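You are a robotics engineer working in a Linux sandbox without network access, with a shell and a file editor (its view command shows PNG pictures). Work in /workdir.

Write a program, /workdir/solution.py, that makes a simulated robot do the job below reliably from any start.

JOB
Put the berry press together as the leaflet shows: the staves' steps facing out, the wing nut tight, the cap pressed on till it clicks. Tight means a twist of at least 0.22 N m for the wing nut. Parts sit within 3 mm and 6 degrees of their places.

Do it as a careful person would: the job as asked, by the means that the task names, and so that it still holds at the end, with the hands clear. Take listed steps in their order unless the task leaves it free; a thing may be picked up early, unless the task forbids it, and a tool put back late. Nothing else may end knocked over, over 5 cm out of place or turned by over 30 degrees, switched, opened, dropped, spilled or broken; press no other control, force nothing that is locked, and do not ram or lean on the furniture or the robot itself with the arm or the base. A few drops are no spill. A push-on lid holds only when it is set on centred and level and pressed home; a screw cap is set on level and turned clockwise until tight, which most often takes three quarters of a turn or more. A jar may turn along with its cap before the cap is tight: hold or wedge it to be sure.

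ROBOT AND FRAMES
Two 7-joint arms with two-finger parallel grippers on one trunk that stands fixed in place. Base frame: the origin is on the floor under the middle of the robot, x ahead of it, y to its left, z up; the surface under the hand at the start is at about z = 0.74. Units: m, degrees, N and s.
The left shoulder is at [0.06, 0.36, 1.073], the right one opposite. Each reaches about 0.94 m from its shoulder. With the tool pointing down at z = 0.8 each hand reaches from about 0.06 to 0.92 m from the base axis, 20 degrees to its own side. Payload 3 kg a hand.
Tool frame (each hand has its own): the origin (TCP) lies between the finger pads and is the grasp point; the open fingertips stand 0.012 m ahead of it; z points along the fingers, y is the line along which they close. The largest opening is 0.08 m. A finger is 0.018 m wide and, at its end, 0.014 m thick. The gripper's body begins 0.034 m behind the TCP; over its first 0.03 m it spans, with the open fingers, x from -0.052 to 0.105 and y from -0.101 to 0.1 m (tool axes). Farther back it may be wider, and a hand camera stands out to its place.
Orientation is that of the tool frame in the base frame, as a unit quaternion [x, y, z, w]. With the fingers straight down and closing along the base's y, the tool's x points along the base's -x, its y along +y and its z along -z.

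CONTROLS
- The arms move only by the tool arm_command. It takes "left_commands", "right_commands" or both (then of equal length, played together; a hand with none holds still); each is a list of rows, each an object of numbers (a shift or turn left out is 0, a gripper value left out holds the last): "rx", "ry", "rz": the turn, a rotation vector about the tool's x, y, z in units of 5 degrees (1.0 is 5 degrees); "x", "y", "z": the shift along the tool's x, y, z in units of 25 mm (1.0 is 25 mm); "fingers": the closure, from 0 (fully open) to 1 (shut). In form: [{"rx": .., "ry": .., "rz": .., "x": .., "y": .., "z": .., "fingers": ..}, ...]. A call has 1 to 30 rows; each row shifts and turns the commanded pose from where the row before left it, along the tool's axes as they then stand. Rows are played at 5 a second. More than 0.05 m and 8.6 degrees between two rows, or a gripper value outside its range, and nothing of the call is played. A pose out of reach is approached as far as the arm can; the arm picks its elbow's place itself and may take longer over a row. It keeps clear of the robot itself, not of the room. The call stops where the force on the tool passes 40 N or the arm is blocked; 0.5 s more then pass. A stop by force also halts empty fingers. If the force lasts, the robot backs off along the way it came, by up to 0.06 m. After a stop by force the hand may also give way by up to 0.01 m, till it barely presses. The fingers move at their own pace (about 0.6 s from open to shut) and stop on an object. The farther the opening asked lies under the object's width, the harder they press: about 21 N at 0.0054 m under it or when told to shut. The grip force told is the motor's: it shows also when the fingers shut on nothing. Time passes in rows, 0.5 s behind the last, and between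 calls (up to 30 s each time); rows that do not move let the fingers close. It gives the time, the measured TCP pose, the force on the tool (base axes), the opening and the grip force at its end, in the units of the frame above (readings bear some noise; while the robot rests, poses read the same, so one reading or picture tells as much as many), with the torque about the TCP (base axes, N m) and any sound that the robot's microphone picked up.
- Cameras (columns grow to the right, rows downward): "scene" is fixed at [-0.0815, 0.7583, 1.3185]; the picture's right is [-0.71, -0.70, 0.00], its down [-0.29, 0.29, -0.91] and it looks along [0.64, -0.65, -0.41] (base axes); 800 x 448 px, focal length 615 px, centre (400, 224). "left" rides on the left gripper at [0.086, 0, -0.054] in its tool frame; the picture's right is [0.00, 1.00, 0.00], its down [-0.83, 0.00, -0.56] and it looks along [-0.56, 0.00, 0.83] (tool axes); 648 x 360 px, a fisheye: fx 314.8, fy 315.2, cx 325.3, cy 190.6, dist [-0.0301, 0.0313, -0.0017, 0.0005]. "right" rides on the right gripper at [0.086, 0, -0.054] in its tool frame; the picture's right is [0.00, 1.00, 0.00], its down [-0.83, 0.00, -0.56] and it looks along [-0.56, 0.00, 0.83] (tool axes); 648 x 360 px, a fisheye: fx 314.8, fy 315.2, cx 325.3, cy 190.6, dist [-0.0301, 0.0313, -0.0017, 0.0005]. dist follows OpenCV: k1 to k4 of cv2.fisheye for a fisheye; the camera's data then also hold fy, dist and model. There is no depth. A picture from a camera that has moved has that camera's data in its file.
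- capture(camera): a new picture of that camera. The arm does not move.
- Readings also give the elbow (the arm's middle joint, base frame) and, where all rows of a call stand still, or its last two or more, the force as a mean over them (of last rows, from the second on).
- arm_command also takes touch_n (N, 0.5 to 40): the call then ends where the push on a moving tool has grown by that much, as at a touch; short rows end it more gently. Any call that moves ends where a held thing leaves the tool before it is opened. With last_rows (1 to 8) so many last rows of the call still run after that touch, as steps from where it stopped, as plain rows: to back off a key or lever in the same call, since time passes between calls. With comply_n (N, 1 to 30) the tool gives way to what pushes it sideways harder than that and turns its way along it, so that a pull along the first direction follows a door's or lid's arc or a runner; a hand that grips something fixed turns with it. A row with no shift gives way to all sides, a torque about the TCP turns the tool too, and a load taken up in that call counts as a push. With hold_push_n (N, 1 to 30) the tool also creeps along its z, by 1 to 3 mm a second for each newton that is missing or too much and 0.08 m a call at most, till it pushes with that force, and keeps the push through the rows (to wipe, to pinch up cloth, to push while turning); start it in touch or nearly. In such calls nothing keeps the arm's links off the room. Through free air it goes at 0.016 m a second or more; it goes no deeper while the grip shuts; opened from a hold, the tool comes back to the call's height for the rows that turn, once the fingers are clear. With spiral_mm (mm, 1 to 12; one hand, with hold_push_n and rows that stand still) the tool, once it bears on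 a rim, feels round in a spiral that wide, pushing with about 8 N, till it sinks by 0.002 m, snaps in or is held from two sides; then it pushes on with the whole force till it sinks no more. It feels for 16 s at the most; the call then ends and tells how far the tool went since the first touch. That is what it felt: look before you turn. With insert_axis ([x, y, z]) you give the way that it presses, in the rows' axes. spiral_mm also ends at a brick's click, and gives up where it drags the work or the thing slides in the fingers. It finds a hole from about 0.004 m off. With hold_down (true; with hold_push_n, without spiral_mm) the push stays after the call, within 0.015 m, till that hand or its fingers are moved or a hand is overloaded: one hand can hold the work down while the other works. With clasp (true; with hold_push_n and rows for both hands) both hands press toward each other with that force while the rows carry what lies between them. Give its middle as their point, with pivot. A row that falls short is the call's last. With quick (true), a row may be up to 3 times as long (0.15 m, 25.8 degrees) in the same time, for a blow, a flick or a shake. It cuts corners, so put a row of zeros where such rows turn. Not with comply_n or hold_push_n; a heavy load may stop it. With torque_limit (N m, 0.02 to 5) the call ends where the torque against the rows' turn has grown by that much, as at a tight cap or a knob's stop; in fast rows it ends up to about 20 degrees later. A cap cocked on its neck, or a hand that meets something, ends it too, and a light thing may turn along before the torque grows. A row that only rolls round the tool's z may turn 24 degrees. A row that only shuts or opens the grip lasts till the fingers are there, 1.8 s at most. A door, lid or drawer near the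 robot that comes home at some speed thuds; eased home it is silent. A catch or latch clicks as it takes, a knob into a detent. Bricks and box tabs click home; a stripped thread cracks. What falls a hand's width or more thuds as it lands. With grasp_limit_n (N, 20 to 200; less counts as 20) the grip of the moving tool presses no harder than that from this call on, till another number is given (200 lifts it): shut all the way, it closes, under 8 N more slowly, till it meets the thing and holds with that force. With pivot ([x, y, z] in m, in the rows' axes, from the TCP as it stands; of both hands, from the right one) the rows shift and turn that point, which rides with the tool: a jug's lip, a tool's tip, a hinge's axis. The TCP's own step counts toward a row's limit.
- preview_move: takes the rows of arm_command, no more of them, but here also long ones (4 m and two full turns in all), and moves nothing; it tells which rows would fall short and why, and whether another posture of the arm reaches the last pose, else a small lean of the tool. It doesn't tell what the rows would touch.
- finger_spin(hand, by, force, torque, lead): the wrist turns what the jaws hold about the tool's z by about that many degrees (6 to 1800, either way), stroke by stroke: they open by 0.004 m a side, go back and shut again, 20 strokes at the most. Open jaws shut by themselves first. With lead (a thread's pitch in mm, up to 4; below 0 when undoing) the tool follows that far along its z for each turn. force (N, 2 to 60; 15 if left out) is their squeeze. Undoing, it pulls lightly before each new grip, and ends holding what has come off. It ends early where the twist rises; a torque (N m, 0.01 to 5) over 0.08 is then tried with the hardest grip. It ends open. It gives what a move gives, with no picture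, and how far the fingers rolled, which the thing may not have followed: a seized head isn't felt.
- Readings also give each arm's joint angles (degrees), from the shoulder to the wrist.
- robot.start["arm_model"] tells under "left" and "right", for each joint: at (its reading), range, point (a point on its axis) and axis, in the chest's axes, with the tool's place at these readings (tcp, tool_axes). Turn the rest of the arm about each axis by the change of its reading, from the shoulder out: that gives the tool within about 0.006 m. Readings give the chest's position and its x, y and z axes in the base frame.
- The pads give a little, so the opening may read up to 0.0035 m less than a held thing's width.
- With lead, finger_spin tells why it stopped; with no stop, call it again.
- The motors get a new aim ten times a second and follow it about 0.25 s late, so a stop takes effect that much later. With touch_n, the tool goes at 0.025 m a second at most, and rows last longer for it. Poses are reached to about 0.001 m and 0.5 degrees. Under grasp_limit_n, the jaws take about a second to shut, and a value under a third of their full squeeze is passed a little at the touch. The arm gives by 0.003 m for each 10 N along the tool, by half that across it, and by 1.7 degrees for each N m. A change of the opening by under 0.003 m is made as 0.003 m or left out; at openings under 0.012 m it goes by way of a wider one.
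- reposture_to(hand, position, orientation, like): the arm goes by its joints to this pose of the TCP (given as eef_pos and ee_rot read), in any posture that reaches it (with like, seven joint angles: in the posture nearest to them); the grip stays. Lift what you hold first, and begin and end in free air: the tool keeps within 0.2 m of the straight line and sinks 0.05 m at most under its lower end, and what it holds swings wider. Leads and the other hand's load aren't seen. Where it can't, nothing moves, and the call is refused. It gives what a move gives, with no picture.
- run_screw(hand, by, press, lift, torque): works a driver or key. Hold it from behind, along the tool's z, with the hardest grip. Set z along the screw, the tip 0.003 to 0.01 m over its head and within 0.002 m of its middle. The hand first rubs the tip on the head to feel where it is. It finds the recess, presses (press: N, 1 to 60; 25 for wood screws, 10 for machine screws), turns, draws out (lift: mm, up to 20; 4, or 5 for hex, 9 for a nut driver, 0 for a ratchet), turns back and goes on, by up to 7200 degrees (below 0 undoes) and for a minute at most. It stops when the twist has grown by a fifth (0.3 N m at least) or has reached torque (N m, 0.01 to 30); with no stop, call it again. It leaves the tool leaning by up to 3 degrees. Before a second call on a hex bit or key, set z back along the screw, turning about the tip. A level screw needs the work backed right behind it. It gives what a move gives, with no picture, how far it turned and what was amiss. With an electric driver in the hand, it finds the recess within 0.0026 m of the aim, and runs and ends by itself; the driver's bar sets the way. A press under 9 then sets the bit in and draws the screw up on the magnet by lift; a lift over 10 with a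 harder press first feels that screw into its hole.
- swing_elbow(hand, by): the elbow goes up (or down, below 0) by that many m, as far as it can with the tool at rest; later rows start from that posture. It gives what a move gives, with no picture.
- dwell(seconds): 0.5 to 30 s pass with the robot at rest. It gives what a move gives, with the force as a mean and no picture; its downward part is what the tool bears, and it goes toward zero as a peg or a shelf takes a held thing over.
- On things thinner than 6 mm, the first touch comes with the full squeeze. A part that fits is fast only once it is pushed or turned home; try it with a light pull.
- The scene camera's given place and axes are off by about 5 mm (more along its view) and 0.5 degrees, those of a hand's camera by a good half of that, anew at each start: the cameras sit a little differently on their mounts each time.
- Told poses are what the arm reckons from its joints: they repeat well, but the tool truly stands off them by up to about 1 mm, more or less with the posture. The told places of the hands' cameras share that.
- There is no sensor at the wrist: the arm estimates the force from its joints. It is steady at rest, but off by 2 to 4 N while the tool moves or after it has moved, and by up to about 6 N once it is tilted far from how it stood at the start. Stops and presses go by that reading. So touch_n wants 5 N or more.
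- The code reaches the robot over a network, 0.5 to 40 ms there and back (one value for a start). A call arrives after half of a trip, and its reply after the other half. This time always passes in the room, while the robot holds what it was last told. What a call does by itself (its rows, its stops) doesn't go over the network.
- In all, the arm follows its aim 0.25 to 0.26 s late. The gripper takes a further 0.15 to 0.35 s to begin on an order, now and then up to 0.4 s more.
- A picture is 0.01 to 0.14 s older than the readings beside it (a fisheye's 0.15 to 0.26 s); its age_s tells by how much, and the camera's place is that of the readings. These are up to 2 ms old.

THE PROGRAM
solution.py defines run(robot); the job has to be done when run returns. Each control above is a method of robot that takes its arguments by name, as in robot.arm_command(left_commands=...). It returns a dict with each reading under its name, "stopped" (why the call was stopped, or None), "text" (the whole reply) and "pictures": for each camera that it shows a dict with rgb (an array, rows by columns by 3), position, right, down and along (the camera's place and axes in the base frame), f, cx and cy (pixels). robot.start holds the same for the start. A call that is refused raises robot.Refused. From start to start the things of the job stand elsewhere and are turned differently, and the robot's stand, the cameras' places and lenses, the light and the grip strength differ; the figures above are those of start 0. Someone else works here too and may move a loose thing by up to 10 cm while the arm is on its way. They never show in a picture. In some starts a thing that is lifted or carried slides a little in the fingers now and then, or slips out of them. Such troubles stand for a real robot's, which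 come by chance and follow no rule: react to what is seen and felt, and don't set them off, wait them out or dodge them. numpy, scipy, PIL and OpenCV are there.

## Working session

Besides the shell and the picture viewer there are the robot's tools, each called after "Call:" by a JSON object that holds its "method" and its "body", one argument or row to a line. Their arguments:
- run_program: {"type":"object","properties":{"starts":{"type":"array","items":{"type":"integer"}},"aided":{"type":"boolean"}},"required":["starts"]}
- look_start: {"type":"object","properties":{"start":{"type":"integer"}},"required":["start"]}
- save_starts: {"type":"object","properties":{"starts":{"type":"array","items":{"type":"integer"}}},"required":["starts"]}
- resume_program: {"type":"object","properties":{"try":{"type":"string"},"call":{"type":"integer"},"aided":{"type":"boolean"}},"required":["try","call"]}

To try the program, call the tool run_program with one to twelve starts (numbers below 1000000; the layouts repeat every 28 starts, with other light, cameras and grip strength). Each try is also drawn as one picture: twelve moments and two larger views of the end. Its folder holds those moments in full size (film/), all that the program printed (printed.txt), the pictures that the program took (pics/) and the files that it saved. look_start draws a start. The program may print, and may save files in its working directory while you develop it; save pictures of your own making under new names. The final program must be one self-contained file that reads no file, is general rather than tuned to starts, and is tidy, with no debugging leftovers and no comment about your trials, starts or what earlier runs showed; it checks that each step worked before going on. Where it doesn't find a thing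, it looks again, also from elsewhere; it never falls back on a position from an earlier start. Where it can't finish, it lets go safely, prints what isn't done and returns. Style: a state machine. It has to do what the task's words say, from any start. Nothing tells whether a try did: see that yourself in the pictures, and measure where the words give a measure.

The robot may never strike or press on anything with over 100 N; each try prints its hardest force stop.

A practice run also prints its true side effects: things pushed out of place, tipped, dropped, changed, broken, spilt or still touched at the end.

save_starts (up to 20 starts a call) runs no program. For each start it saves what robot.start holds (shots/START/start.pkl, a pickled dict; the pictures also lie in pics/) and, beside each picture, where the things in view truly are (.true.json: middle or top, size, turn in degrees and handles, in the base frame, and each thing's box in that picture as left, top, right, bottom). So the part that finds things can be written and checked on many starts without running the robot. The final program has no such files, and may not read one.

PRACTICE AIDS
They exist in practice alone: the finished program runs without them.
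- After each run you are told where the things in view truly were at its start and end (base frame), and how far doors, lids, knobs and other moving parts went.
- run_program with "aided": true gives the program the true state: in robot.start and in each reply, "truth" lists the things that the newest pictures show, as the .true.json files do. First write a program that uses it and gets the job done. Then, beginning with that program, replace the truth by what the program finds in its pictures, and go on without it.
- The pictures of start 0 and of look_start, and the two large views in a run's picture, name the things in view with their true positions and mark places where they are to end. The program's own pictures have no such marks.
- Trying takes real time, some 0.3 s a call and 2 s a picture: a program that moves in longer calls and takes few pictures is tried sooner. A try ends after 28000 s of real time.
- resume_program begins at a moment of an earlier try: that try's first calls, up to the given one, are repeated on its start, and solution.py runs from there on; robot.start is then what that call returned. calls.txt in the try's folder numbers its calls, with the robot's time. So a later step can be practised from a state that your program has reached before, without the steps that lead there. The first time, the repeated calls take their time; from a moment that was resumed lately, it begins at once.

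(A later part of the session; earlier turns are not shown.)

```bash
cd /workdir; cat src/d_*.py src/e_*.py
```

```text
# ---------------------------------------------------------------- what there is

GREY, BLACK, RED, WOOD, WALNUT, BRASS, GREEN = range(7)

# Each colour is a line from lit to shaded, and a width, in (log R/G, log G/B, log G) against the bench's colour.
PALETTE = np.array([
    [(0.00, 0.00, 0.60), (0.01, 0.01, -0.45), (0.040, 0.035, 0.15)],
    [(-0.06, -0.11, -0.55), (-0.02, -0.07, -1.90), (0.035, 0.035, 0.15)],
    [(0.45, 0.00, -0.50), (1.20, 0.10, -2.20), (0.110, 0.055, 0.40)],
    [(0.11, 0.18, 0.35), (0.27, 0.35, -0.70), (0.035, 0.050, 0.30)],
    [(0.17, 0.01, -0.40), (0.31, 0.21, -1.20), (0.040, 0.045, 0.30)],
    [(0.06, 0.45, 0.40), (0.20, 0.65, -0.40), (0.060, 0.075, 0.40)],
    [(-0.24, 0.08, 0.00), (-0.60, 0.35, -1.30), (0.080, 0.060, 0.40)]], np.float32)


class Kind:
    """A sort of thing. It looks the same fold times round its z, and also upside down if it is reversible.

    Each of its rests is a way to lie on the bench: a turn about its z, then a tilt about y.
    """

    def __init__(self, name, colour, faces, fold=1, reversible=False, rests=((0, 0),)):
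        self.name, self.colour, self.fold, self.reversible = name, colour, fold, reversible
        self.shape = Shape(faces)
        self.rests = [turn("y", tilt) @ turn("z", spin) for spin, tilt in rests]
        self.skin, self.skin_normals = self.shape.skin(160)
        spacing = max(6 * MM, self.shape.radius / 35)
        self.cloud, self.berth = self.shape.cloud(spacing), spacing - 6 * MM

    def resting(self, axes, x=0.0, y=0.0):
        """The pose on the bench with these axes and the middle over (x, y)."""
        middle = axes @ self.shape.middle
        return pose((x - middle[0], y - middle[1], TABLE_Z - (self.shape.corners @ axes[2]).min()), axes)

    def half_turn(self, axis):
        return pose(self.shape.middle, turn(axis, 180)) @ pose(-self.shape.middle)


class Thing:
    def __init__(self, kind, where):
        self.kind, self.where = kind, where
        self.shown = self.agreement = self.evidence = 0.0

    @property
    def middle(self):
        return apply(self.where, self.kind.shape.middle)

    @property
    def upright(self):
        return tilt_of(self.where) < 15 or (self.kind.reversible and tilt_of(self.where) > 165)

    @property
    def on_bench(self):
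        """Whether it lies on the bench in one of its kind's ways."""
        return (abs(self.corners[:, 2].min() - TABLE_Z) < 0.1 * MM
                and any(norm(self.where[2, :3] - rest[2]) < 0.01 for rest in self.kind.rests))

    @property
    def corners(self):
        return apply(self.where, self.kind.shape.corners)


def tube(inner, outer, height, sides=32):
    return lathe([(inner, 0), (outer, 0), (outer, height), (inner, height)], sides)


BASE = Kind("base", GREEN,
            lathe([(0, 31), (89.5, 31), (96.3, 49.3), (92, 49.3), (88.4, 35), (0, 35)], 48)
            + lathe([(0, 35.1), (46, 35.1), (46, 39.6), (43, 43), (0, 43)], 8)
            + lathe([(0, 43.1), (6.8, 43.1), (6.8, 178), (4.6, 182.4), (0, 182.4)], 16)
            + turned(prism([(-14, 32), (14, 32), (14, 35), (-14, 35)], 93, 123) + box(11.5, 14, 95, 123, 35.1, 46)
                     + box(-14, -11.5, 95, 123, 35.1, 46), 90)
            + turned(box(70, 110, -11.5, 11.5, 0, 6), 0, 120, 240))
RACK = Kind("rack", WOOD, box(-47.5, 47.5, -105, 105, 0, 24), fold=2)
LEAFLET = Kind("leaflet", GREY, prism([(0, 4.7), (2, 1), (230, 1), (230, 260), (149, 266.4)], -210, 210))
WALLS = Kind("walls", RED, box(392, 500, -730, 730, 0, 260) + box(-500, 500, 728, 830, 0, 260)
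             + box(-500, 500, -830, -725, 0, 800))
PAD = Kind("finger pad", BLACK, box(-9.1, 9.1, 0, 9.2, -6.6, 8.1))
FINGER = Kind("finger", GREY, box(-11, 11, -2.5, 16, -9, 10) + box(-12, 12, 5, 30, -36, -6))

RING = Kind("socket ring", RED,
            lathe([(46.5, 0), (64.5, 0), (64.5, 24), (62.6, 24), (61.5, 4), (49.5, 4), (48.6, 24), (46.5, 24)], 8),
            fold=8, rests=((0, 0), (0, 180), (0, 90)))
STAVE = Kind("stave", WOOD,
             prism([(-5.5, 0), (5.5, 0), (5.5, 74), (2, 74), (2, 90), (-0.5, 95), (-5.5, 95)], -17, 17),
             rests=((0, 0), (0, 90), (180, 90), (90, 90), (270, 90)))
HOOP = Kind("top hoop", RED, tube(59.4, 62.5, 18, 8) + turned(box(62.6, 88.5, -6.75, 6.75, 0.7, 17.3), 0, 180),
            fold=2, reversible=True)
PLATE = Kind("pressing plate", WOOD, lathe([(7.6, 0), (45, 0), (45, 12), (16, 12), (16, 52), (7.6, 52)], 32),
             fold=24, rests=((0, 0), (0, 126), (0, 180)))
SPACER = Kind("spacer", WALNUT, tube(7.5, 24, 24), fold=24, reversible=True, rests=((0, 0), (0, 90)))
WASHER = Kind("washer", BRASS, tube(8.5, 19, 8), fold=24, reversible=True)
NUT = Kind("wing nut", GREEN, tube(7.4, 15.8, 20) + turned(box(14, 34, -4, 4, 7, 19), 0, 180),
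           fold=2, rests=((0, 0), (0, 180), (90, 90)))
CAP = Kind("cap", BLACK, lathe([(0, 0), (11, 0), (11, 14), (7, 18), (0, 18)]),
           fold=24, rests=((0, 0), (0, 180), (0, 90)))

LEAFLET_ORDER = [RING] + [STAVE] * 8 + [HOOP, PLATE, SPACER, SPACER, WASHER, NUT, CAP]


# ---------------------------------------------------------------- pictures

def each_finger(kind, tool, opening):
    return [Thing(kind, tool @ flat_pose(0, 0, 0, yaw) @ pose((0, opening / 2, 0))) for yaw in (0, 180)]


def sample(image, pixels):
    pixels = pixels.astype(np.float32).reshape(len(pixels), -1, 2)
    return cv2.remap(image, pixels[..., 0], pixels[..., 1], cv2.INTER_LINEAR, borderMode=cv2.BORDER_REPLICATE)


class Camera:
    """What is learnt about a hand's camera: how it truly sits on its mount, and how it sees the bench's colour."""

    def __init__(self):
        self.mount = np.eye(4)
        self.bench = None


class View:
    """One picture of a hand's fisheye camera."""

    COARSE = 4

    def __init__(self, picture, camera, tool, opening):
        axes = np.array([picture["right"], picture["down"], picture["along"]]).T
        self.told = pose(picture["position"], Rotation.from_matrix(axes).as_matrix())
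        self.focal, self.centre = np.array([picture["f"], picture["fy"]]), np.array([picture["cx"], picture["cy"]])
        self.lens = [*picture["dist"][::-1], 1.0]
        self.camera, self.tool, self.opening = camera, tool, opening
        self.fingers = each_finger(FINGER, tool, opening)
        rgb = np.asarray(picture["rgb"], np.float32)
        self.size = np.array(rgb.shape[1::-1])
        logs = np.log(cv2.GaussianBlur(rgb, (0, 0), 0.8) + 10)
        tones = np.stack([logs[..., 0] - logs[..., 1], logs[..., 1] - logs[..., 2], logs[..., 1]], -1)
        bench = self.bench_tone(tones)
        self.image = cv2.GaussianBlur(rgb, (0, 0), 0.5) * float(140 / np.exp(bench[2]))
        self.colours = self.classify(tones - bench, rgb[..., 0] > 248)

    @property
    def where(self):
        return self.told @ self.camera.mount

    def project(self, points, where=None):
        local = apply(inverse(self.where if where is None else where), points)
        aside = np.hypot(local[..., 0], local[..., 1]) + 1e-12
        angle = np.minimum(np.arctan2(aside, local[..., 2]), 1.5)
        return local[..., :2] * (angle * np.polyval(self.lens, angle ** 2) / aside)[..., None] * self.focal + self.centre

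    def coarse_rays(self):
        """The ray through the middle of each block of pixels."""
        grid = np.meshgrid(*(np.arange(self.COARSE // 2, n, self.COARSE) for n in self.size))
        flat = (np.stack(grid, -1).reshape(-1, 2) - self.centre) / self.focal
        angle = bent = norm(flat)
        for _ in range(5):
            angle = bent / np.polyval(self.lens, angle ** 2)
        return np.column_stack([unit(flat) * np.sin(angle)[:, None], np.cos(angle)]) @ self.where[:3, :3].T

    def inside(self, pixels, margin=5):
        in_frame = ((pixels > margin) & (pixels < self.size - margin - 1)).all(-1)
        return in_frame & (norm((pixels - self.centre) / self.focal) < 1.05)

    def bench_tone(self, tones):
        """The bench's colour in this picture; the camera's first picture tells what to look for."""
        half, rays = self.COARSE // 2, self.coarse_rays()
        tones = tones[half::self.COARSE, half::self.COARSE].reshape(-1, 3)[rays[:, 2] < -0.7]
        if self.camera.bench is None:
            self.camera.bench = np.median(tones, 0)
        alike = (abs(tones - self.camera.bench) < (0.07, 0.07, 0.8)).all(1)
        return np.median(tones[alike], 0) if alike.sum() > 200 else self.camera.bench

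    @staticmethod
    def classify(tones, glare):
        """For each colour of the palette, how likely each pixel has it (0 to 255)."""
        likely = []
        for lit, shaded, width in PALETTE:
            offset, line = (tones - lit) / width, (shaded - lit) / width
            offset -= np.clip(offset @ line / (line @ line), 0, 1)[..., None] * line
            likely.append((1 + np.einsum("ijk,ijk->ij", offset, offset) / 4) ** -4)
        likely[WOOD][glare] += 0.1
        return (255 * np.array(likely) / sum(likely)).astype(np.uint8)

    def sees(self, points, things):
        """Which points lie in the picture with none of the things before them."""
        seen = self.inside(self.project(points))
        eye = self.where[:3, 3]
        rays = points[seen] - eye
        seen[seen] = first_hit(things, eye, rays) > 1 - 0.7 * MM / norm(rays)
        return seen


# ---------------------------------------------------------------- fitting shapes to pictures

class Outline:
    """Points on the edges of a thing that a view should show, and where the picture has an edge near each."""

    def __init__(self, view, thing, others):
        shape, self.view, self.colour = thing.kind.shape, view, thing.kind.colour
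        eye = apply(inverse(thing.where), view.where[:3, 3])
        facing = ((eye - shape.ends[:, :1]) * shape.normals).sum(2) > 0
        contour = facing[:, 0] != facing[:, 1]
        edges = np.flatnonzero(contour | (facing.all(1) & shape.sharp))
        ends = view.project(apply(thing.where, shape.ends[edges]))
        length = np.cumsum(np.r_[0, np.minimum(norm(ends[:, 1] - ends[:, 0]), 600)])
        self.spacing = np.clip(length[-1] / 200, 2.5, 10)
        marks = np.interp(np.arange(self.spacing / 2, length[-1], self.spacing), length, np.arange(len(length)))
        edges, share = edges[marks.astype(int)], marks[:, None] % 1
        points = shape.ends[edges, 0] * (1 - share) + shape.ends[edges, 1] * share
        seen = view.sees(apply(thing.where, points), [thing, *others])
        edges, self.points = edges[seen], points[seen]
        self.contour = contour[edges]
        self.along = unit(shape.ends[edges, 1] - shape.ends[edges, 0])
        self.outward = unit(shape.normals[edges].sum(1))
        self.per_mm = view.focal[0] * MM / norm(self.points - eye)
        self.zoom = max(1.0, np.median(self.per_mm) / 1.6) if seen.any() else 1.0

    def measure(self, where, reach):
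        """Finds the best edge within reach (pixels; more of them in a close view) across each point."""
        reach = np.round(2 * reach * self.zoom) / 2
        pixels, ahead, outside = (self.view.project(apply(where, self.points + 0.2 * MM * d))
                                  for d in (0, self.along, self.outward))
        along = unit(ahead - pixels)
        across = along[:, ::-1] * (1, -1)
        across *= np.where(((outside - pixels) * across).sum(1) < 0, -1, 1)[:, None]
        steps = np.arange(-reach - 1, reach + 1.1, 0.5)
        line = pixels[:, None] + steps[:, None] * across[:, None]
        profile = sum(sample(self.view.image, line + k * along[:, None]) for k in (-1, 0, 1)) / 3
        slope = norm(profile[:, 2:] - profile[:, :-2])
        peak = (slope[:, 1:-1] >= slope[:, :-2]) & (slope[:, 1:-1] > slope[:, 2:])
        inner, outer = (sample(self.view.colours[self.colour], line[:, 2:-2] + k * across[:, None]) / 255
                        for k in (-2, 2))
        fitting = (0.15 + inner) * np.where(self.contour[:, None], 1.3 - outer, 0.3 + outer)
        merit = peak * np.minimum(slope[:, 1:-1], 12 + 0.2 * slope[:, 1:-1]) * fitting
        best = (merit * np.exp(-(steps[2:-2] / reach) ** 2)).argmax(1)
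        rows = np.arange(len(best))
        before, top, after = (slope[rows, best + k] for k in range(3))
        self.offsets = steps[best + 2] + np.clip(0.25 * (before - after) / np.minimum(before - 2 * top + after, -1e-6), -1, 1)
        self.found, self.across = pixels + self.offsets[:, None] * across, across
        self.weights = np.clip((top - 2.5) / 7, 0, 1) * peak[rows, best]

    def errors(self, where, camera=None, swell=0.0):
        """How far each point lies from its edge. Swell (mm) allows for rounded edges and blur, which alter sizes."""
        pixels = self.view.project(apply(where, self.points), camera)
        misses = ((pixels - self.found) * self.across).sum(1) + swell * self.per_mm * self.contour
        return misses * self.weights / self.zoom


def outlines(thing, views, others):
    found = [Outline(view, thing, [*others, *view.fingers]) for view in views]
    return [outline for outline in found if len(outline.points) > 3]


def improve(errors, guess, scale):
    """Robust Gauss-Newton steps on parameters given in units of their expected spread."""
    now = errors(guess)
    slopes = np.column_stack([(errors(guess + 0.01 * k) - now) / 0.01 for k in np.eye(len(guess))])
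    change = np.zeros(len(guess))
    for _ in range(4):
        weighted = slopes.T / (1 + ((now + slopes @ change) / scale) ** 2) / (2 * scale) ** 2
        change = -np.linalg.solve(weighted @ slopes + np.eye(len(guess)), weighted @ now + guess)
    return guess + change


def spread(shift, degrees):
    return np.r_[np.array(shift) * MM, np.radians(degrees)]


ON_BENCH = spread((8, 8, 0), (0, 0, 20))
ANYHOW = spread((6, 6, 6), (12, 12, 12))
REACHES = (6, 4, 2.5, 1.5)


def fit(thing, views, others, freedom, frame=None, reaches=REACHES):
    """The thing, moved till its edges match the views. Freedom is the likely error in the frame (else about its middle)."""
    frame = pose(thing.middle) if frame is None else frame
    free, local = np.flatnonzero(freedom), inverse(frame) @ thing.where

    def moved(values):
        six = np.zeros(6)
        six[free] = values[1:] * freedom[free]
        return frame @ twist(six) @ local

    def errors(values):
        where = moved(values)
        return np.concatenate([outline.errors(where, swell=0.4 * values[0]) for outline in lines])

    values = np.zeros(1 + len(free))
    for count, reach in enumerate(reaches):
        if count % 2 == 0:
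            lines = outlines(Thing(thing.kind, moved(values)), views, others)
        if not lines:
            break
        for outline in lines:
            outline.measure(moved(values), reach)
        values = improve(errors, values, reach / 4)
    return Thing(thing.kind, moved(values))


def rate(thing, views, others):
    """Notes on the thing how much of it shows, what share of that the views bear out, and the weight of that evidence."""
    points, normals = apply(thing.where, thing.kind.skin), thing.kind.skin_normals @ thing.where[:3, :3].T
    tints, matches = [], []
    thing.shown = thing.agreement = thing.evidence = 0.0
    for outline in outlines(thing, views, others):
        view = outline.view
        front = points[(unit(view.where[:3, 3] - points) * normals).sum(1) > 0.3]
        seen = front[view.sees(front, [thing, *others, *view.fingers])]
        if len(seen):
            outline.measure(thing.where, 2.5)
            matches.append(outline.weights * np.exp(-(outline.offsets / 1.2 / outline.zoom) ** 2))
            tints.append(sample(view.colours[thing.kind.colour], view.project(seen)).ravel() / 255)
            thing.shown = max(thing.shown, len(seen) / len(front))
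            thing.evidence += outline.spacing * (matches[-1] - 0.3).sum()
    if matches:
        tint = min(1.0, np.concatenate(tints).mean() / 0.7)
        thing.agreement, thing.evidence = np.concatenate(matches).mean() * tint, thing.evidence * tint
    return thing


def best_fit(guesses, views, others, freedom, frame=None, reaches=REACHES):
    """The fit, among those from these guesses, with the most evidence; in doubt, the upright one."""
    fits = [rate(fit(guess, views, others, freedom, frame, reaches), views, others) for guess in guesses]
    return max(fits, key=lambda thing: thing.evidence * (1.15 if thing.upright else 1))


def calibrate(camera, base, views):
    """Sets the camera's mount from its views of the base and of its own finger pads; returns the base as it sees it."""
    freedom = np.r_[spread((3, 3, 3), (0.4, 0.4, 0.4)), spread((5, 5, 1), (0, 0, 3))]
    first_mount, pads = camera.mount, each_finger(PAD, views[0].tool, views[0].opening)

    def poses(values):
        return first_mount @ twist((values * freedom)[:6]), base.where @ twist((values * freedom)[6:])

    def errors(values):
        mount, where = poses(values)
        return np.concatenate([line.errors(where, line.view.told @ mount) for line in lines]
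                              + [line.errors(pad.where, line.view.told @ mount) for line, pad in zip(pad_lines, pads)])

    values = np.zeros(12)
    for reach in (10, 7, 5, 3, 2, 2, 1.5):
        camera.mount, where = poses(values)
        lines = outlines(Thing(BASE, where), views, [])
        pad_lines = [Outline(views[0], pad, []) for pad in pads]
        for line in lines:
            line.measure(where, reach)
        for line, pad in zip(pad_lines, pads):
            line.measure(pad.where, 2.5 * reach)
            line.weights *= line.points[:, 1] > 3 * MM  # the gripping face is grooved
        values = improve(errors, values, reach / 4)
    camera.mount, where = poses(values)
    return Thing(BASE, where)
```

```bash
cd /workdir; cat src/f_*.py src/g_*.py
```

```text
# ---------------------------------------------------------------- finding things

BELIEVED = 0.42


class Hull:
    """A grid of cells over a region, with how well the views agree that each is filled with each colour."""

    STEP = 4 * MM

    def __init__(self, views, known, low, high):
        xs, ys, zs = (np.arange(a + self.STEP / 2, b, self.STEP) for a, b in zip(low, high))
        self.low = np.array(low) - self.STEP
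        self.fill = np.zeros((len(PALETTE), len(xs) + 2, len(ys) + 2, len(zs) + 2), np.uint8)
        sights = []
        for view in views:
            depth = first_hit([*known, *view.fingers], view.where[:3, 3], view.coarse_rays())
            depth = ndimage.minimum_filter(depth.reshape(view.size[::-1] // view.COARSE), 2)
            sights.append((view, view.colours.argmax(0).astype(np.uint8), depth))
        level = np.stack(np.meshgrid(xs, ys, [0.0], indexing="ij"), -1).reshape(-1, 3)
        for k, z in enumerate(zs, 1):
            votes = np.zeros((len(PALETTE), len(level)), np.float32)
            for view, labels, depth in sights:
                cells = np.flatnonzero(votes[GREY] < 2)
                points = level[cells] + z * UP
                pixels = view.project(points)
                seen = view.inside(pixels, 1)
                column, row = np.round(pixels[seen]).astype(int).T
                clear = norm(points[seen] - view.where[:3, 3]) < depth[row // view.COARSE, column // view.COARSE]
                votes[labels[row, column][clear], cells[seen][clear]] += 1
            total = votes.sum(0)
            fill = (votes - 0.3 * (total - votes) - 1.5 * votes[GREY]) / (total + 0.7) * (votes[GREY] < 2)
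            self.fill[:, 1:-1, 1:-1, k] = 255 * np.clip(fill, 0, 1).reshape(-1, len(xs), len(ys))

    def read(self, colour, points):
        cells = np.floor((points - self.low) / self.STEP).astype(int)
        return self.fill[colour].ravel()[np.ravel_multi_index(np.moveaxis(cells, -1, 0), self.fill.shape[1:], "clip")] / 255

    def cells(self, colour):
        return self.low + (np.argwhere(self.fill[colour] > 60) + 0.5) * self.STEP

    def erase(self, thing):
        """Takes the cells that a thing explains out of the hull."""
        cells, corners = self.cells(thing.kind.colour), thing.kind.shape.corners
        local = apply(inverse(thing.where), cells)
        explained = ((local > corners.min(0) - 5 * MM) & (local < corners.max(0) + 5 * MM)).all(1)
        self.fill[thing.kind.colour][tuple(((cells[explained] - self.low) / self.STEP).astype(int).T)] = 0

    def guesses(self, kind, resting):
        """Poses at which the kind would fill the hull and leave the space round it empty, the best first."""
        order = np.random.default_rng(0).permutation(len(kind.skin))
        core = (kind.skin - 1.5 * MM * kind.skin_normals)[order]
        shell = (kind.skin + 8 * MM * kind.skin_normals)[order]
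        shell = shell[cKDTree(kind.shape.skin(2000)[0]).query(shell)[0] > 6 * MM]
        anchor = core[norm(core - core.mean(0)).argmin()]

        def scores_at(origins, axes, count=None):
            inner, outer = (origins[:, None] + points[:count] @ axes.T for points in (core, shell))
            return self.read(kind.colour, inner).mean(1) - 0.7 * self.read(kind.colour, outer).mean(1)

        cells, poses, scores = self.cells(kind.colour), [], []
        if not resting:
            cells = cells[::len(cells) // 600 + 1]
        for axes in kind_axes(kind, resting):
            origins = cells - axes @ anchor
            if resting:
                height = kind.resting(axes)[2, 3]
                origins = origins[abs(origins[:, 2] - height) <= self.STEP]
                origins = np.unique(origins * (1, 1, 0), axis=0) + height * UP
            origins = origins[np.argsort(-scores_at(origins, axes, 16))[:150 if resting else 12]]
            score = scores_at(origins, axes)
            for k in np.flatnonzero(score > 0.12):
                poses.append(pose(origins[k], axes))
                scores.append(score[k])
        return np.array(poses).reshape(-1, 4, 4)[np.argsort(scores)[::-1]]


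def kind_axes(kind, resting):
    """The orientations to try: each way to rest on the bench, or else all."""
    if not resting:
        return Rotation.random(1500, 0).as_matrix()
    step = min(15.0, np.degrees(5 * MM / kind.shape.radius))
    return [turn("z", yaw) @ rest for rest in kind.rests
            for yaw in np.arange(0, 360 / (kind.fold if abs(rest[2, 2]) > 0.99 else 1), step)]


def look_alikes(thing, resting):
    """The thing, and its half turns that are easily mistaken for it."""
    kind = thing.kind
    axes = {STAVE: "xyz", RING: "x", NUT: "x", CAP: "x"}.get(kind, "")
    twins = [thing.where @ kind.half_turn(axis) for axis in axes]
    if kind is BASE:
        twins = [thing.where @ flat_pose(0, 0, 0, yaw) for yaw in range(15, 360, 15)]
    if resting:
        twins = [where for where in twins if any(norm(where[2, :3] - rest[2]) < 0.01 for rest in kind.rests)]
    return [thing] + [Thing(kind, where) for where in twins]


def distinct(kind, guesses, resting):
    """The first few guesses that differ clearly, and the first for each way to rest."""
    chosen = []
    for where in guesses[:400]:
        corners = apply(where, kind.shape.corners)
        new_rest = resting and all(norm(thing.where[2, :3] - where[2, :3]) > 0.1 for thing in chosen)
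        if new_rest or (len(chosen) < (5 if resting else 10)
                        and all(cKDTree(thing.corners).query(corners)[0].max() > 7 * MM for thing in chosen)):
            chosen.append(Thing(kind, where))
    return chosen


def nearest_views(point, views, count=5):
    showing = [view for view in views if view.inside(view.project(point))]
    return sorted(showing, key=lambda view: norm(view.where[:3, 3] - point))[:count]


def find(kind, count, hull, views, known, resting=True, believed=BELIEVED):
    """Up to count things of a kind, besides the known ones."""
    guesses, found = hull.guesses(kind, resting), []
    freedom = ON_BENCH if resting else ANYHOW
    for _ in range(count + 10):
        if len(found) == count or not len(guesses):
            break
        middles = guesses[:, :3, :3] @ kind.shape.middle + guesses[:, :3, 3]
        close = norm(middles - middles[0]) < max(0.45 * kind.shape.radius, 12 * MM)
        near, others = nearest_views(middles[0], views), [*known, *found]
        thing = best_fit(distinct(kind, guesses[close], resting), near, others, freedom)
        thing = best_fit(look_alikes(thing, resting), near, others, freedom)
        guesses = guesses[~close]
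        if thing.agreement > believed and all(norm(other.middle - thing.middle) > 10 * MM for other in found):
            found.append(thing)
            hull.erase(thing)
            cores = np.einsum("nij,kj->nki", guesses[:, :3, :3], kind.skin[::8]) + guesses[:, None, :3, 3]
            guesses = guesses[hull.read(kind.colour, cores).mean(1) > 0.15]
    return found


def find_leaflet(base, views):
    """The leaflet's board behind the base, found by its bright edge: first its foot, then its sides."""
    def contrast(poses, inner, outer):
        total = 0
        for view in views:
            pixels = [view.project(np.einsum("nij,kj->nki", poses[:, :3, :3], points * MM) + poses[:, None, :3, 3])
                      for points in (inner, outer)]
            step = (sample(view.image, pixels[0]) - sample(view.image, pixels[1])).mean(2)
            total = total + (np.clip(step, -10, 25) * view.inside(pixels[0])).sum(1)
        return poses[np.argmax(total)]

    foot = np.linspace((1, -130, 6.5), (1, 130, 6.5), 30)
    where = contrast(np.array([base.where @ flat_pose(x, 0.03, 0, yaw) for x in np.arange(0.12, 0.3, 0.002)
                               for yaw in np.arange(-12, 12.1, 1)]), foot, foot - (6, 0, 0))
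    sides = np.concatenate([np.linspace((5, y, 13.5), (140, y, 250), 20) for y in (-208, 208)])
    where = contrast(np.array([where @ pose((0, y, 0)) for y in np.arange(-0.2, 0.2, 0.002)]),
                     sides, sides * (1, 1.03, 1))
    return fit(Thing(LEAFLET, where), views, [base], spread((4, 4, 0), (0, 0, 1)), reaches=(4, 3, 2))


# ---------------------------------------------------------------- keeping clear

FULL_OPENING = 80 * MM
TIGHTEST = 2.2 * MM  # the least room that is planned for
SCRAPING = 0.5 * MM  # the least room that is put up with
OVER_LOOSE = TABLE_Z + STAVE.shape.corners[:, 2].max()


def hand_boxes(opening):
    """The hand's half at y > 0 as boxes (low corner, high corner) in the tool frame; the fingertip comes first."""
    jaw = opening / 2 / MM
    return np.array([
        [(-9, jaw, -8), (9, jaw + 14, 12)],
        [(-10, jaw + 2, -16), (10, jaw + 21, -8)],
        [(-12, jaw, -35), (12, jaw + 27, -16)],
        [(-16, -1, -40), (16, 101, -34.5)],
        [(-21, -1, -95), (21, 102, -40)],
        [(-52, -1, -80), (-20, 18, -45)],
        [(20, -1, -125), (70, 22, -64)],
        [(70, -1, -100), (96, 30, -48)],
        [(96, -1, -100), (107, 30, -56)],
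        [(-52, -1, -240), (52, 52, -95)],
        [(-75, -1, -180), (75, 75, -120)]]) * MM


def box_gaps(points, boxes):
    """The distance from each point to the nearest of the boxes."""
    outside = np.maximum(np.maximum(boxes[:, 0] - points[:, None], points[:, None] - boxes[:, 1]), 0)
    return np.sqrt(np.einsum("ijk,ijk->ij", outside, outside).min(1))


class Room:
    """The things that the hand, its load and the arm have to keep clear of."""

    AMPLE = 25 * MM

    def __init__(self, things):
        self.points = np.concatenate([np.empty((0, 3)), *(apply(thing.where, thing.kind.cloud) for thing in things)])
        self.berths = np.concatenate([[], *(np.full(len(thing.kind.cloud), thing.kind.berth) for thing in things)])
        self.tree = cKDTree(self.points)

    def gap_to(self, where, boxes, near, mirrored=False):
        local = apply(inverse(where), self.points[near])
        if mirrored:
            local[:, 1] = abs(local[:, 1])
        close = box_gaps(local, np.array([[boxes[:, 0].min(0), boxes[:, 1].max(0)]])) < self.AMPLE + self.berths[near]
        return (box_gaps(local[close], boxes) - self.berths[near][close]).min(initial=self.AMPLE)

    def clearance(self, tools, opening, load=None, floor=TABLE_Z):
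        """The room left round the hand at each tool pose. The load is a thing whose pose is given in the tool frame."""
        places, boxes = tools[:, :3, 3], hand_boxes(opening)
        near = np.flatnonzero(box_gaps(self.points, np.array([[places.min(0), places.max(0) + 0.1 * UP]])) < 0.22)
        gaps = np.array([self.gap_to(tool, boxes, near, mirrored=True) for tool in tools] if len(near) else self.AMPLE)
        if load is not None:
            corners = load.kind.shape.corners
            bounds = np.array([[corners.min(0), corners.max(0)]])
            gaps = np.minimum(gaps, [self.gap_to(tool @ load.where, bounds, near) for tool in tools])
            gaps = np.minimum(gaps, places[:, 2] + (tools[:, 2, :3] @ load.corners.T).min(1) - floor)
        slopes = np.column_stack([tools[:, 2, 0], -abs(tools[:, 2, 1]), tools[:, 2, 2]])[:, None]
        heights = places[:, 2:] + np.minimum(slopes * boxes[:, 0], slopes * boxes[:, 1]).sum(2) - floor
        if floor == TABLE_Z:
            heights[:, 0] = np.where(heights[:, 0] > 0.7 * MM, self.AMPLE, 0)
        return np.minimum(gaps, heights.min(1))

    def clears_arm(self, chain, postures):
        """Whether the elbow, the forearm and the wrist are clear in all the postures."""
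        joints = chain.forward(postures)[1]
        links = np.linspace(joints[:, 3], joints[:, 4], 5).reshape(-1, 3)
        return min(self.tree.query(links, distance_upper_bound=0.1)[0].min(), links[:, 2].min() - TABLE_Z) > 0.08


def column(tool, rises):
    return np.array([raised(tool, rise) for rise in rises])


def arcs(start, end, winding):
    """Ways from one pose to another, the plainest first: bowed upward, drawn toward the robot, with the tool righted."""
    line = np.concatenate([start[None], path_between(start, end, winding)])
    yield line
    line = np.concatenate([start[None], path_between(start, end, winding, int(1.5 * len(line)) + 8)])
    swell = np.sin(np.linspace(0, np.pi, len(line)))[:, None]
    righting = np.cross(line[:, :3, 2], -UP)
    for back, right, rise in itertools.product((0, 0.1, 0.2), (0, 1), (0, 0.04, 0.08, 0.14)):
        if norm(righting).max() > 0.3 or not right:
            way = line.copy()
            way[:, :3, 3] += swell * (-back, 0, 0) + swell * (2 - swell) * rise * UP
            way[:, :3, :3] = Rotation.from_rotvec(right * swell * righting).as_matrix() @ line[:, :3, :3]
            yield way


def find_route(chain, joints, start, end, room, opening, load=None):
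    """Poses up and across to a clear place over the end, and the posture at the end itself; None if there is no way.

    The way across stays over the tallest of the loose parts, since these may have been moved.
    """
    count = max(len(path_between(start, end, winding)) for winding in (-1, 1)) // 2
    trials = np.array([path_between(start, end, winding, count) for winding in (-1, 0, 1)])
    roll = chain.follow(np.tile(joints, (3, 1)), trials)[0][:, -1, 6]
    winding = int(abs(roll - chain.limits[6].mean()).argmin()) - 1
    columns = [column(where, np.arange(0, 0.25, 0.008)) for where in (start, end)]
    gaps = [room.clearance(poses, opening, load, OVER_LOOSE) for poses in columns]
    for wanted in (18 * MM, 7 * MM):
        first, last = (poses[np.argmax(gap >= wanted + 2 * MM)] for poses, gap in zip(columns, gaps))
        up, down = path_between(start, first, step=0.03), path_between(last, end, step=0.03)
        for across in arcs(first, last, winding):
            if any(room.clearance(poses, opening, load, OVER_LOOSE).min() < wanted for poses in (across[::3], across)):
                continue
            postures, misses = (v[0] for v in chain.follow(joints[None], np.concatenate([up, across, down])[None]))
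            least = min(0, chain.slack(joints) - 1)
            if misses.max() < MM and chain.slack(postures).min() > least and room.clears_arm(chain, postures):
                return np.concatenate([up, across]), postures[-1]
    return None
```

```bash
cd /workdir; cat src/h_*.py
```

```text
# ---------------------------------------------------------------- grips, and where each part belongs

LEANS = (0, -12, 12, -24, 24, -35, 35, -45, 45)
ALL_ROUND = range(-180, 180, 10)


class Grip:
    """A way to hold a part: the tool's pose in the part's frame, and the width between the pads."""

    def __init__(self, tool, width, cost):
        self.tool, self.width, self.cost = tool, width, cost
        self.opening = min(width + 18 * MM, FULL_OPENING)


def grips(point, width, yaws=(0,), leans=LEANS, cost=0.0):
    return [Grip(pose(np.array(point) * MM, tool_axes(yaw, lean)), width * MM, cost) for yaw in yaws for lean in leans]


# The grips from all round are for parts that have fallen over.
GRIPS = {
    RING: [grip for yaw in (90, 270) for lean in (*LEANS, -40, 40, -50, 50)
           for grip in grips(heading(yaw) * np.sign(lean) * 2 + (55.5, 0, 21.5), 18, [yaw], [lean])]
    + grips((55.5, 0, 4), 18, (90, 270), (-130, 130, 180), 2.0),
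    STAVE: grips((-1.75, 0, 92), 34, (0, 180)) + grips((-1.75, 0, 98), 34, (0, 180), cost=1.0)
    + grips((-1.75, 0, 92), 7.5, (90, 270), cost=0.7) + grips((-1.75, 0, 98), 7.5, (90, 270), cost=1.7)
    + grips((0, 0, 62), 34, (0, 180), ALL_ROUND, 1.0) + grips((0, 0, 62), 11, (90, 270), ALL_ROUND, 1.0)
    + grips((0, 0, 15), 34, (0, 180), ALL_ROUND, 2.0) + grips((-1.75, 0, 84), 34, (0, 180), ALL_ROUND, 2.0),
    HOOP: grips((77, 0, 13), 13.5, (0, 180))
    + [grip for wall in (45, 90, 135) for grip in grips(heading(wall) * 61 + 13 * UP, 3, (wall + 90, wall - 90), cost=2.0)],
    PLATE: grips((0, 0, 54), 32) + grips((0, 0, 42), 32, leans=ALL_ROUND, cost=2.0),
    SPACER: grips((0, 0, 25), 48) + grips((0, 0, 13), 48, leans=ALL_ROUND, cost=2.0),
    WASHER: grips((0, 0, 13), 38, leans=[0]) + grips((0, 0, 5), 38, cost=0.5),
    NUT: grips((0, 0, 16), 31.6) + grips((0, 0, 16), 31.6, (-30, 30), cost=1.5)
    + grips((0, 0, 13), 68, [90], ALL_ROUND, 2.0) + grips((0, 0, 10), 31.6, leans=ALL_ROUND, cost=2.5),
    CAP: grips((0, 0, 14), 22) + grips((0, 0, 8), 22, leans=ALL_ROUND, cost=2.0)}

# Heights over the bench (mm): where a part ends, the top of what it goes onto, and how far it may slide down by itself.
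SPINDLE_TOP = 182.4
SEATS = {RING: (35, 43, 4.5), STAVE: (39, 59, 14.5), HOOP: (112, 134, 3), PLATE: (43, SPINDLE_TOP, 57),
         SPACER: (95, SPINDLE_TOP, 34), WASHER: (143, SPINDLE_TOP, 4), NUT: (162, SPINDLE_TOP, 1.5),
         CAP: (175, SPINDLE_TOP, 1)}

# From how many degrees off a way to rest a part surely settles into it.
SETTLES = {RING: 70, STAVE: 0, HOOP: 45, PLATE: 50, SPACER: 30, WASHER: 45, NUT: 30, CAP: 20}


def same_poses(kind):
    """The turns that leave a part as it is."""
    spins = [flat_pose(0, 0, 0, 360 * k / kind.fold) for k in range(kind.fold)]
    return np.array(spins + [kind.half_turn("x") @ spin for spin in spins if kind.reversible])


class Goal:
    """Poses that a part may be put at, each at a cost. It is lined up at hover over one, and let go between the drops."""

    def __init__(self, poses, costs, hover, drops, on_press):
        self.poses, self.costs = np.array(poses), np.array(costs, float)
        self.hover, self.drops, self.on_press = hover, drops, on_press


def seat_goal(kind, base, seated):
    height, entry, drop = np.array(SEATS[kind]) * MM
    if kind is STAVE:
        sockets = [seated[0].where @ flat_pose(0, 0, 0, yaw) @ pose((55.5 * MM, 0, 4 * MM)) for yaw in range(0, 360, 45)]
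        poses = [socket for socket in sockets
                 if all(norm(thing.where[:3, 3] - socket[:3, 3]) > 0.02 for thing in seated[1:])]
    else:
        height += sum(thing.kind is kind for thing in seated) * kind.shape.corners[:, 2].max()
        yaws = np.arange(0, 360, 15 if kind is NUT else 360 / kind.fold) + (90 if kind is HOOP else 0)
        poses = [base.where @ flat_pose(0, 0, height, yaw) for yaw in yaws]
    return Goal(poses, [0] * len(poses), entry + 7 * MM - height, (min(drop, 1.5 * MM), drop), True)


def built_press(base):
    """Every part at its place, in the leaflet's order."""
    seated = []
    for kind in LEAFLET_ORDER:
        seated.append(Thing(kind, seat_goal(kind, base, seated).poses[0]))
    return seated


def last_step(kind):
    return len(LEAFLET_ORDER) - LEAFLET_ORDER[::-1].index(kind)


def ways_to_set_down(kind):
    """Orientations to let a part go in, each with a cost that grows with how far from upright it comes to rest."""
    for tilt, spin in [(0, 0), *itertools.product(range(10, 181, 10), range(0, 360, 90))]:
        axes = turn("y", tilt) @ turn("z", spin)
        for rest in kind.rests:
            fall = min(np.degrees(np.arccos(np.clip(axes[2] @ twin[:3, :3].T @ rest[2], -1, 1))) for twin in same_poses(kind))
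            if fall < SETTLES[kind] + 5:
                yield axes, tilt_of(rest) / 8 + fall / 15
                break


def bench_goal(kind, near, base, room):
    """Free places on the bench, well within reach, from which a part can be taken with a better grip."""
    spots = apply(base.where, [(x, y, 0.02) for x in np.arange(-0.3, -0.04, 0.025) for y in np.arange(-0.5, 0.51, 0.025)])
    free = room.tree.query(spots)[0] - kind.shape.radius
    merit = 6 * np.minimum(free, 0.1) - 0.5 * norm(spots - near) - 2 * abs(spots[:, 0] - 0.53) - 9 * (free < 0.02)
    ways, poses, costs = list(ways_to_set_down(kind)), [], []
    for _ in range(3):
        spot = spots[merit.argmax()]
        merit -= norm(spots - spot) < 0.12
        for (axes, cost), yaw in itertools.product(ways, range(0, 360, 30)):
            poses.append(kind.resting(turn("z", yaw) @ axes, *spot[:2]))
            costs.append(cost)
    return Goal(poses, costs, 15 * MM, (MM, MM if kind is STAVE else 6 * MM), False)


# ---------------------------------------------------------------- choosing a grip and a goal

def cheapest(costs, extra):
    """The least of cost + extra(index), and its index. The extra is worked out only where it can matter."""
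    best = (np.inf, None)
    for k in np.argsort(costs):
        if costs[k] >= best[0]:
            break
        best = min(best, (costs[k] + extra(k), k), key=lambda pair: pair[0])
    return best


def crowding(gap, tightest=TIGHTEST):
    return 3 * np.exp((TIGHTEST - gap) / (3 * MM)) if gap >= tightest else np.inf


def pointing_down(tools):
    return (tools[..., 2, 2] < -0.45) & (abs(tools[..., 2, 1]) < 0.6)


def pick_crowding(room, tool, opening, tightest=TIGHTEST):
    cost = crowding(room.clearance(tool[None], opening)[0], tightest)
    if cost < np.inf:
        above = room.clearance(column(tool, np.arange(0.015, 0.16, 0.02)), opening).min()
        cost = max(cost, crowding(above, tightest))
    return cost


def release_rise(room, tool, opening, goal, tightest=TIGHTEST):
    """How far over its goal a part has to be let go for the hand to stay clear, and the cost of that."""
    least, most = goal.drops
    if room.clearance(raised(tool, most)[None], opening)[0] < tightest:
        return most, np.inf
    rises = np.unique(np.maximum(most - np.array([0, 1.5, 3, 4.5, 6, 9, 13, 20, 30]) * MM, least))[::-1]
    above = room.clearance(column(tool, most + np.arange(0.008, 0.16, 0.018)), opening).min()
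    gaps = np.minimum.accumulate(np.minimum(above, room.clearance(column(tool, rises), opening)))
    costs = [crowding(gap, tightest) + (rise - least) / max(most, 10 * MM) for gap, rise in zip(gaps, rises)]
    return rises[np.argmin(costs)], min(costs)


def best_place(arm, room, grip, goal):
    """The cost and the index of the best of the goal's poses for a part in this grip."""
    tools, costs = goal.poses @ grip.tool, np.full(len(goal.poses), np.inf)
    possible = pointing_down(tools) & (Room([]).clearance(raised(tools, goal.drops[1]), grip.opening) > TIGHTEST)
    if possible.any():
        ends = np.concatenate([tools[possible], raised(tools[possible], max(goal.hover, 0.1) + 0.02)])
        costs[possible] = arm.chain.strain(ends).reshape(2, -1).max(0) + goal.costs[possible]
    return cheapest(costs, lambda k: release_rise(room, tools[k], grip.opening, goal)[1])


def ways_to_pick(arms, thing, room, worth):
    """Costs, arms, grips and the tool's poses for taking a thing, the likeliest first, while they cost under worth()."""
    twins, trials = thing.where @ same_poses(thing.kind), []
    wanted = twins @ np.array([grip.tool for grip in GRIPS[thing.kind]])[:, None]
    tips = abs(wanted[..., 2, :3]) @ (9 * MM, 40 * MM, 12 * MM)
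    lifts = np.maximum(0, TABLE_Z + 1.7 * MM + tips - wanted[..., 2, 3])
    picks, possible = raised(wanted, lifts), pointing_down(wanted) & (lifts < 12 * MM)
    for arm in arms if possible.any() else ():
        strains = np.full(possible.shape, np.inf)
        strains[possible] = arm.chain.strain(picks[possible])
        trials += [(strain + grip.cost, arm, grip, tools) for strain, grip, tools in zip(strains, GRIPS[thing.kind], picks)]
    for costs, arm, grip, tools in sorted(trials, key=lambda trial: trial[0].min()):
        if costs.min() >= worth():
            break
        cost, twin = cheapest(costs, lambda k: pick_crowding(room, tools[k], grip.opening))
        if twin is not None:
            yield cost, arm, Grip(inverse(twins[twin]) @ tools[twin], grip.width, grip.cost), tools[twin]


def hardness(arms, thing, everything):
    """The cost of the easiest way to take a thing."""
    costs = [np.inf]
    for cost, *_ in ways_to_pick(arms, thing, Room(everything), lambda: min(costs)):
        costs.append(cost)
    return min(costs)


class Trip:
    """One part's way: the arm, its grip, the tool's pose to pick it, the goal and the pose chosen there."""

    def __init__(self, cost, thing, arm, grip, pick, goal, target):
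        self.cost, self.thing, self.arm, self.grip = cost, thing, arm, grip
        self.pick, self.goal, self.target = pick, goal, target

    @property
    def load(self):
        return Thing(self.thing.kind, inverse(self.grip.tool))

    @property
    def over_target(self):
        return raised(self.target @ self.grip.tool, self.goal.hover)


def trips(arms, thing, goal, everything, count=4):
    """The best few ways to take a thing to a goal."""
    without, found = Room([other for other in everything if other is not thing]), []
    for cost, arm, grip, pick in ways_to_pick(arms, thing, Room(everything),
                                              lambda: found[count - 1].cost if len(found) >= count else np.inf):
        place_cost, target = best_place(arm, without, grip, goal)
        if target is not None:
            found.append(Trip(cost + place_cost, thing, arm, grip, pick, goal, goal.poses[target]))
            found.sort(key=lambda trip: trip.cost)
    return found
```

```bash
cd /workdir; cat src/i_*.py
```

```text
# ---------------------------------------------------------------- moving an arm

ROW_KEYS = ("x", "y", "z", "rx", "ry", "rz")
MOST_ROWS = 30
TOUCH_N = 8


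class Mishap(Exception):
    """A step didn't go as planned."""


class Arm:
    """One arm with its camera. Aim is the pose that it was last told to take."""

    def __init__(self, robot, side):
        self.robot, self.side, self.reading = robot, side, robot.start
        chest = pose(robot.start["chest position"], np.transpose(robot.start["chest axes"]))
        self.chain, self.camera = Chain(robot.start["arm_model"][side], chest), Camera()
        self.sign = np.sign(self.chain.shoulder[1])
        self.home = pose((0.36, 0.42 * self.sign, 1.12), DOWN)
        self.home_joints = self.chain.reach(self.home[None])[0][0]
        self.aim, self.holding = self.tool, False

    @property
    def tool(self):
        axes = Rotation.from_quat(self.reading[f"{self.side}_ee_rot"]).as_matrix()
        return pose(self.reading[f"{self.side}_eef_pos"], axes)

    @property
    def joints(self):
        return np.array(self.reading[f"{self.side}_joint angles"])

    @property
    def opening(self):
        return self.reading[f"{self.side}_opening"]

    def look(self):
        self.aim = self.tool
        picture = self.robot.capture(camera=self.side)["pictures"][self.side]
        return View(picture, self.camera, self.tool, self.opening)

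    def play(self, poses, opening=None, rest=0, **stop_at):
        """Takes the tool through the poses and rests some rows. Returns whether it was stopped as asked."""
        rows = []
        for where in poses:
            step = inverse(self.aim) @ where
            shift, spin = step[:3, 3].round(4), Rotation.from_matrix(step[:3, :3]).as_rotvec(degrees=True).round(2)
            self.aim = self.aim @ twist(np.r_[shift, np.radians(spin)])
            rows.append(dict(zip(ROW_KEYS, np.r_[shift / (25 * MM), spin / 5].tolist())))
        rows += [{"x": 0.0} for _ in range(rest)]
        if opening is not None:
            rows[0]["fingers"] = float(1 - opening / FULL_OPENING)
        aim = self.aim
        for first in range(0, len(rows), MOST_ROWS):
            self.aim = self.tool
            self.reading = self.robot.arm_command(**{f"{self.side}_commands": rows[first:first + MOST_ROWS]}, **stop_at)
            self.aim, why = self.tool, self.reading["stopped"]
            if why and "left the tool" in why:
                self.holding = False
                raise Mishap("the part slipped out of the fingers")
            if why and not stop_at:
                raise Mishap(why)
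            if why:
                return True
        if not stop_at and (norm(self.tool[:3, 3] - aim[:3, 3]) > 6 * MM or angle_between(self.tool, aim) > 4):
            raise Mishap("the arm fell short of its aim")
        self.aim = aim
        return False

    def set_fingers(self, opening):
        self.play([], opening, rest=1)
        self.holding = self.holding and opening == 0

    def travel(self, end, room, opening, load=None):
        """Goes by a clear way to a place over the end pose; empty fingers take the opening once they are lifted."""
        route = find_route(self.chain, self.joints, self.tool, end, room, max(opening, self.opening), load)
        if route is None:
            raise Mishap("there is no clear way")
        self.aim = self.tool
        self.play(route[0], rest=2)
        if load is None and abs(self.opening - opening) > 3 * MM:
            self.set_fingers(opening)

    def rise(self, height):
        self.play(path_between(self.aim, raised(self.aim, height), step=0.02), rest=2)

    def feel_down(self, end, step=0.02):
        """Lines up over the end pose and goes down to it or to a touch. Returns by how much it stopped short."""
        over = raised(end, max(0.0, self.aim[2, 3] - end[2, 3]))
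        poses = np.concatenate([path_between(self.aim, over, step=0.01, degrees=3), over[None],
                                path_between(over, end, step=step)])
        self.play(poses, rest=2, touch_n=TOUCH_N)
        return self.tool[2, 3] - end[2, 3]

    def park(self, room):
        """Goes home, clear of the bench, and brings the elbow back up."""
        if norm(self.tool[:3, 3] - self.home[:3, 3]) > 0.01:
            self.travel(self.home, room, FULL_OPENING)
        if abs(self.joints - self.home_joints).max() > 15:
            self.reading = self.robot.reposture_to(
                hand=self.side, position=self.home[:3, 3].tolist(),
                orientation=Rotation.from_matrix(DOWN).as_quat().tolist(), like=self.home_joints.tolist())
            self.aim = self.tool

    def within_reach(self, where):
        """The pose, drawn toward the shoulder as far as it has to be."""
        toward = unit((self.chain.shoulder - where[:3, 3]) * (1, 1, 0))
        poses = np.array([shifted(where, toward * way) for way in np.arange(0, 0.3, 0.02)])
        return poses[np.argmax(self.chain.strain(poses) < 4)]

    def middle_yaw(self, point):
        """The yaw of the tool at a point that leaves the wrist free to roll either way."""
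        yaws = np.arange(-180, 180, 5)
        joints = self.chain.reach(np.array([pose(point, tool_axes(yaw)) for yaw in yaws]))[0]
        return yaws[abs(joints[:, 6] - self.chain.limits[6].mean()).argmin()]
```

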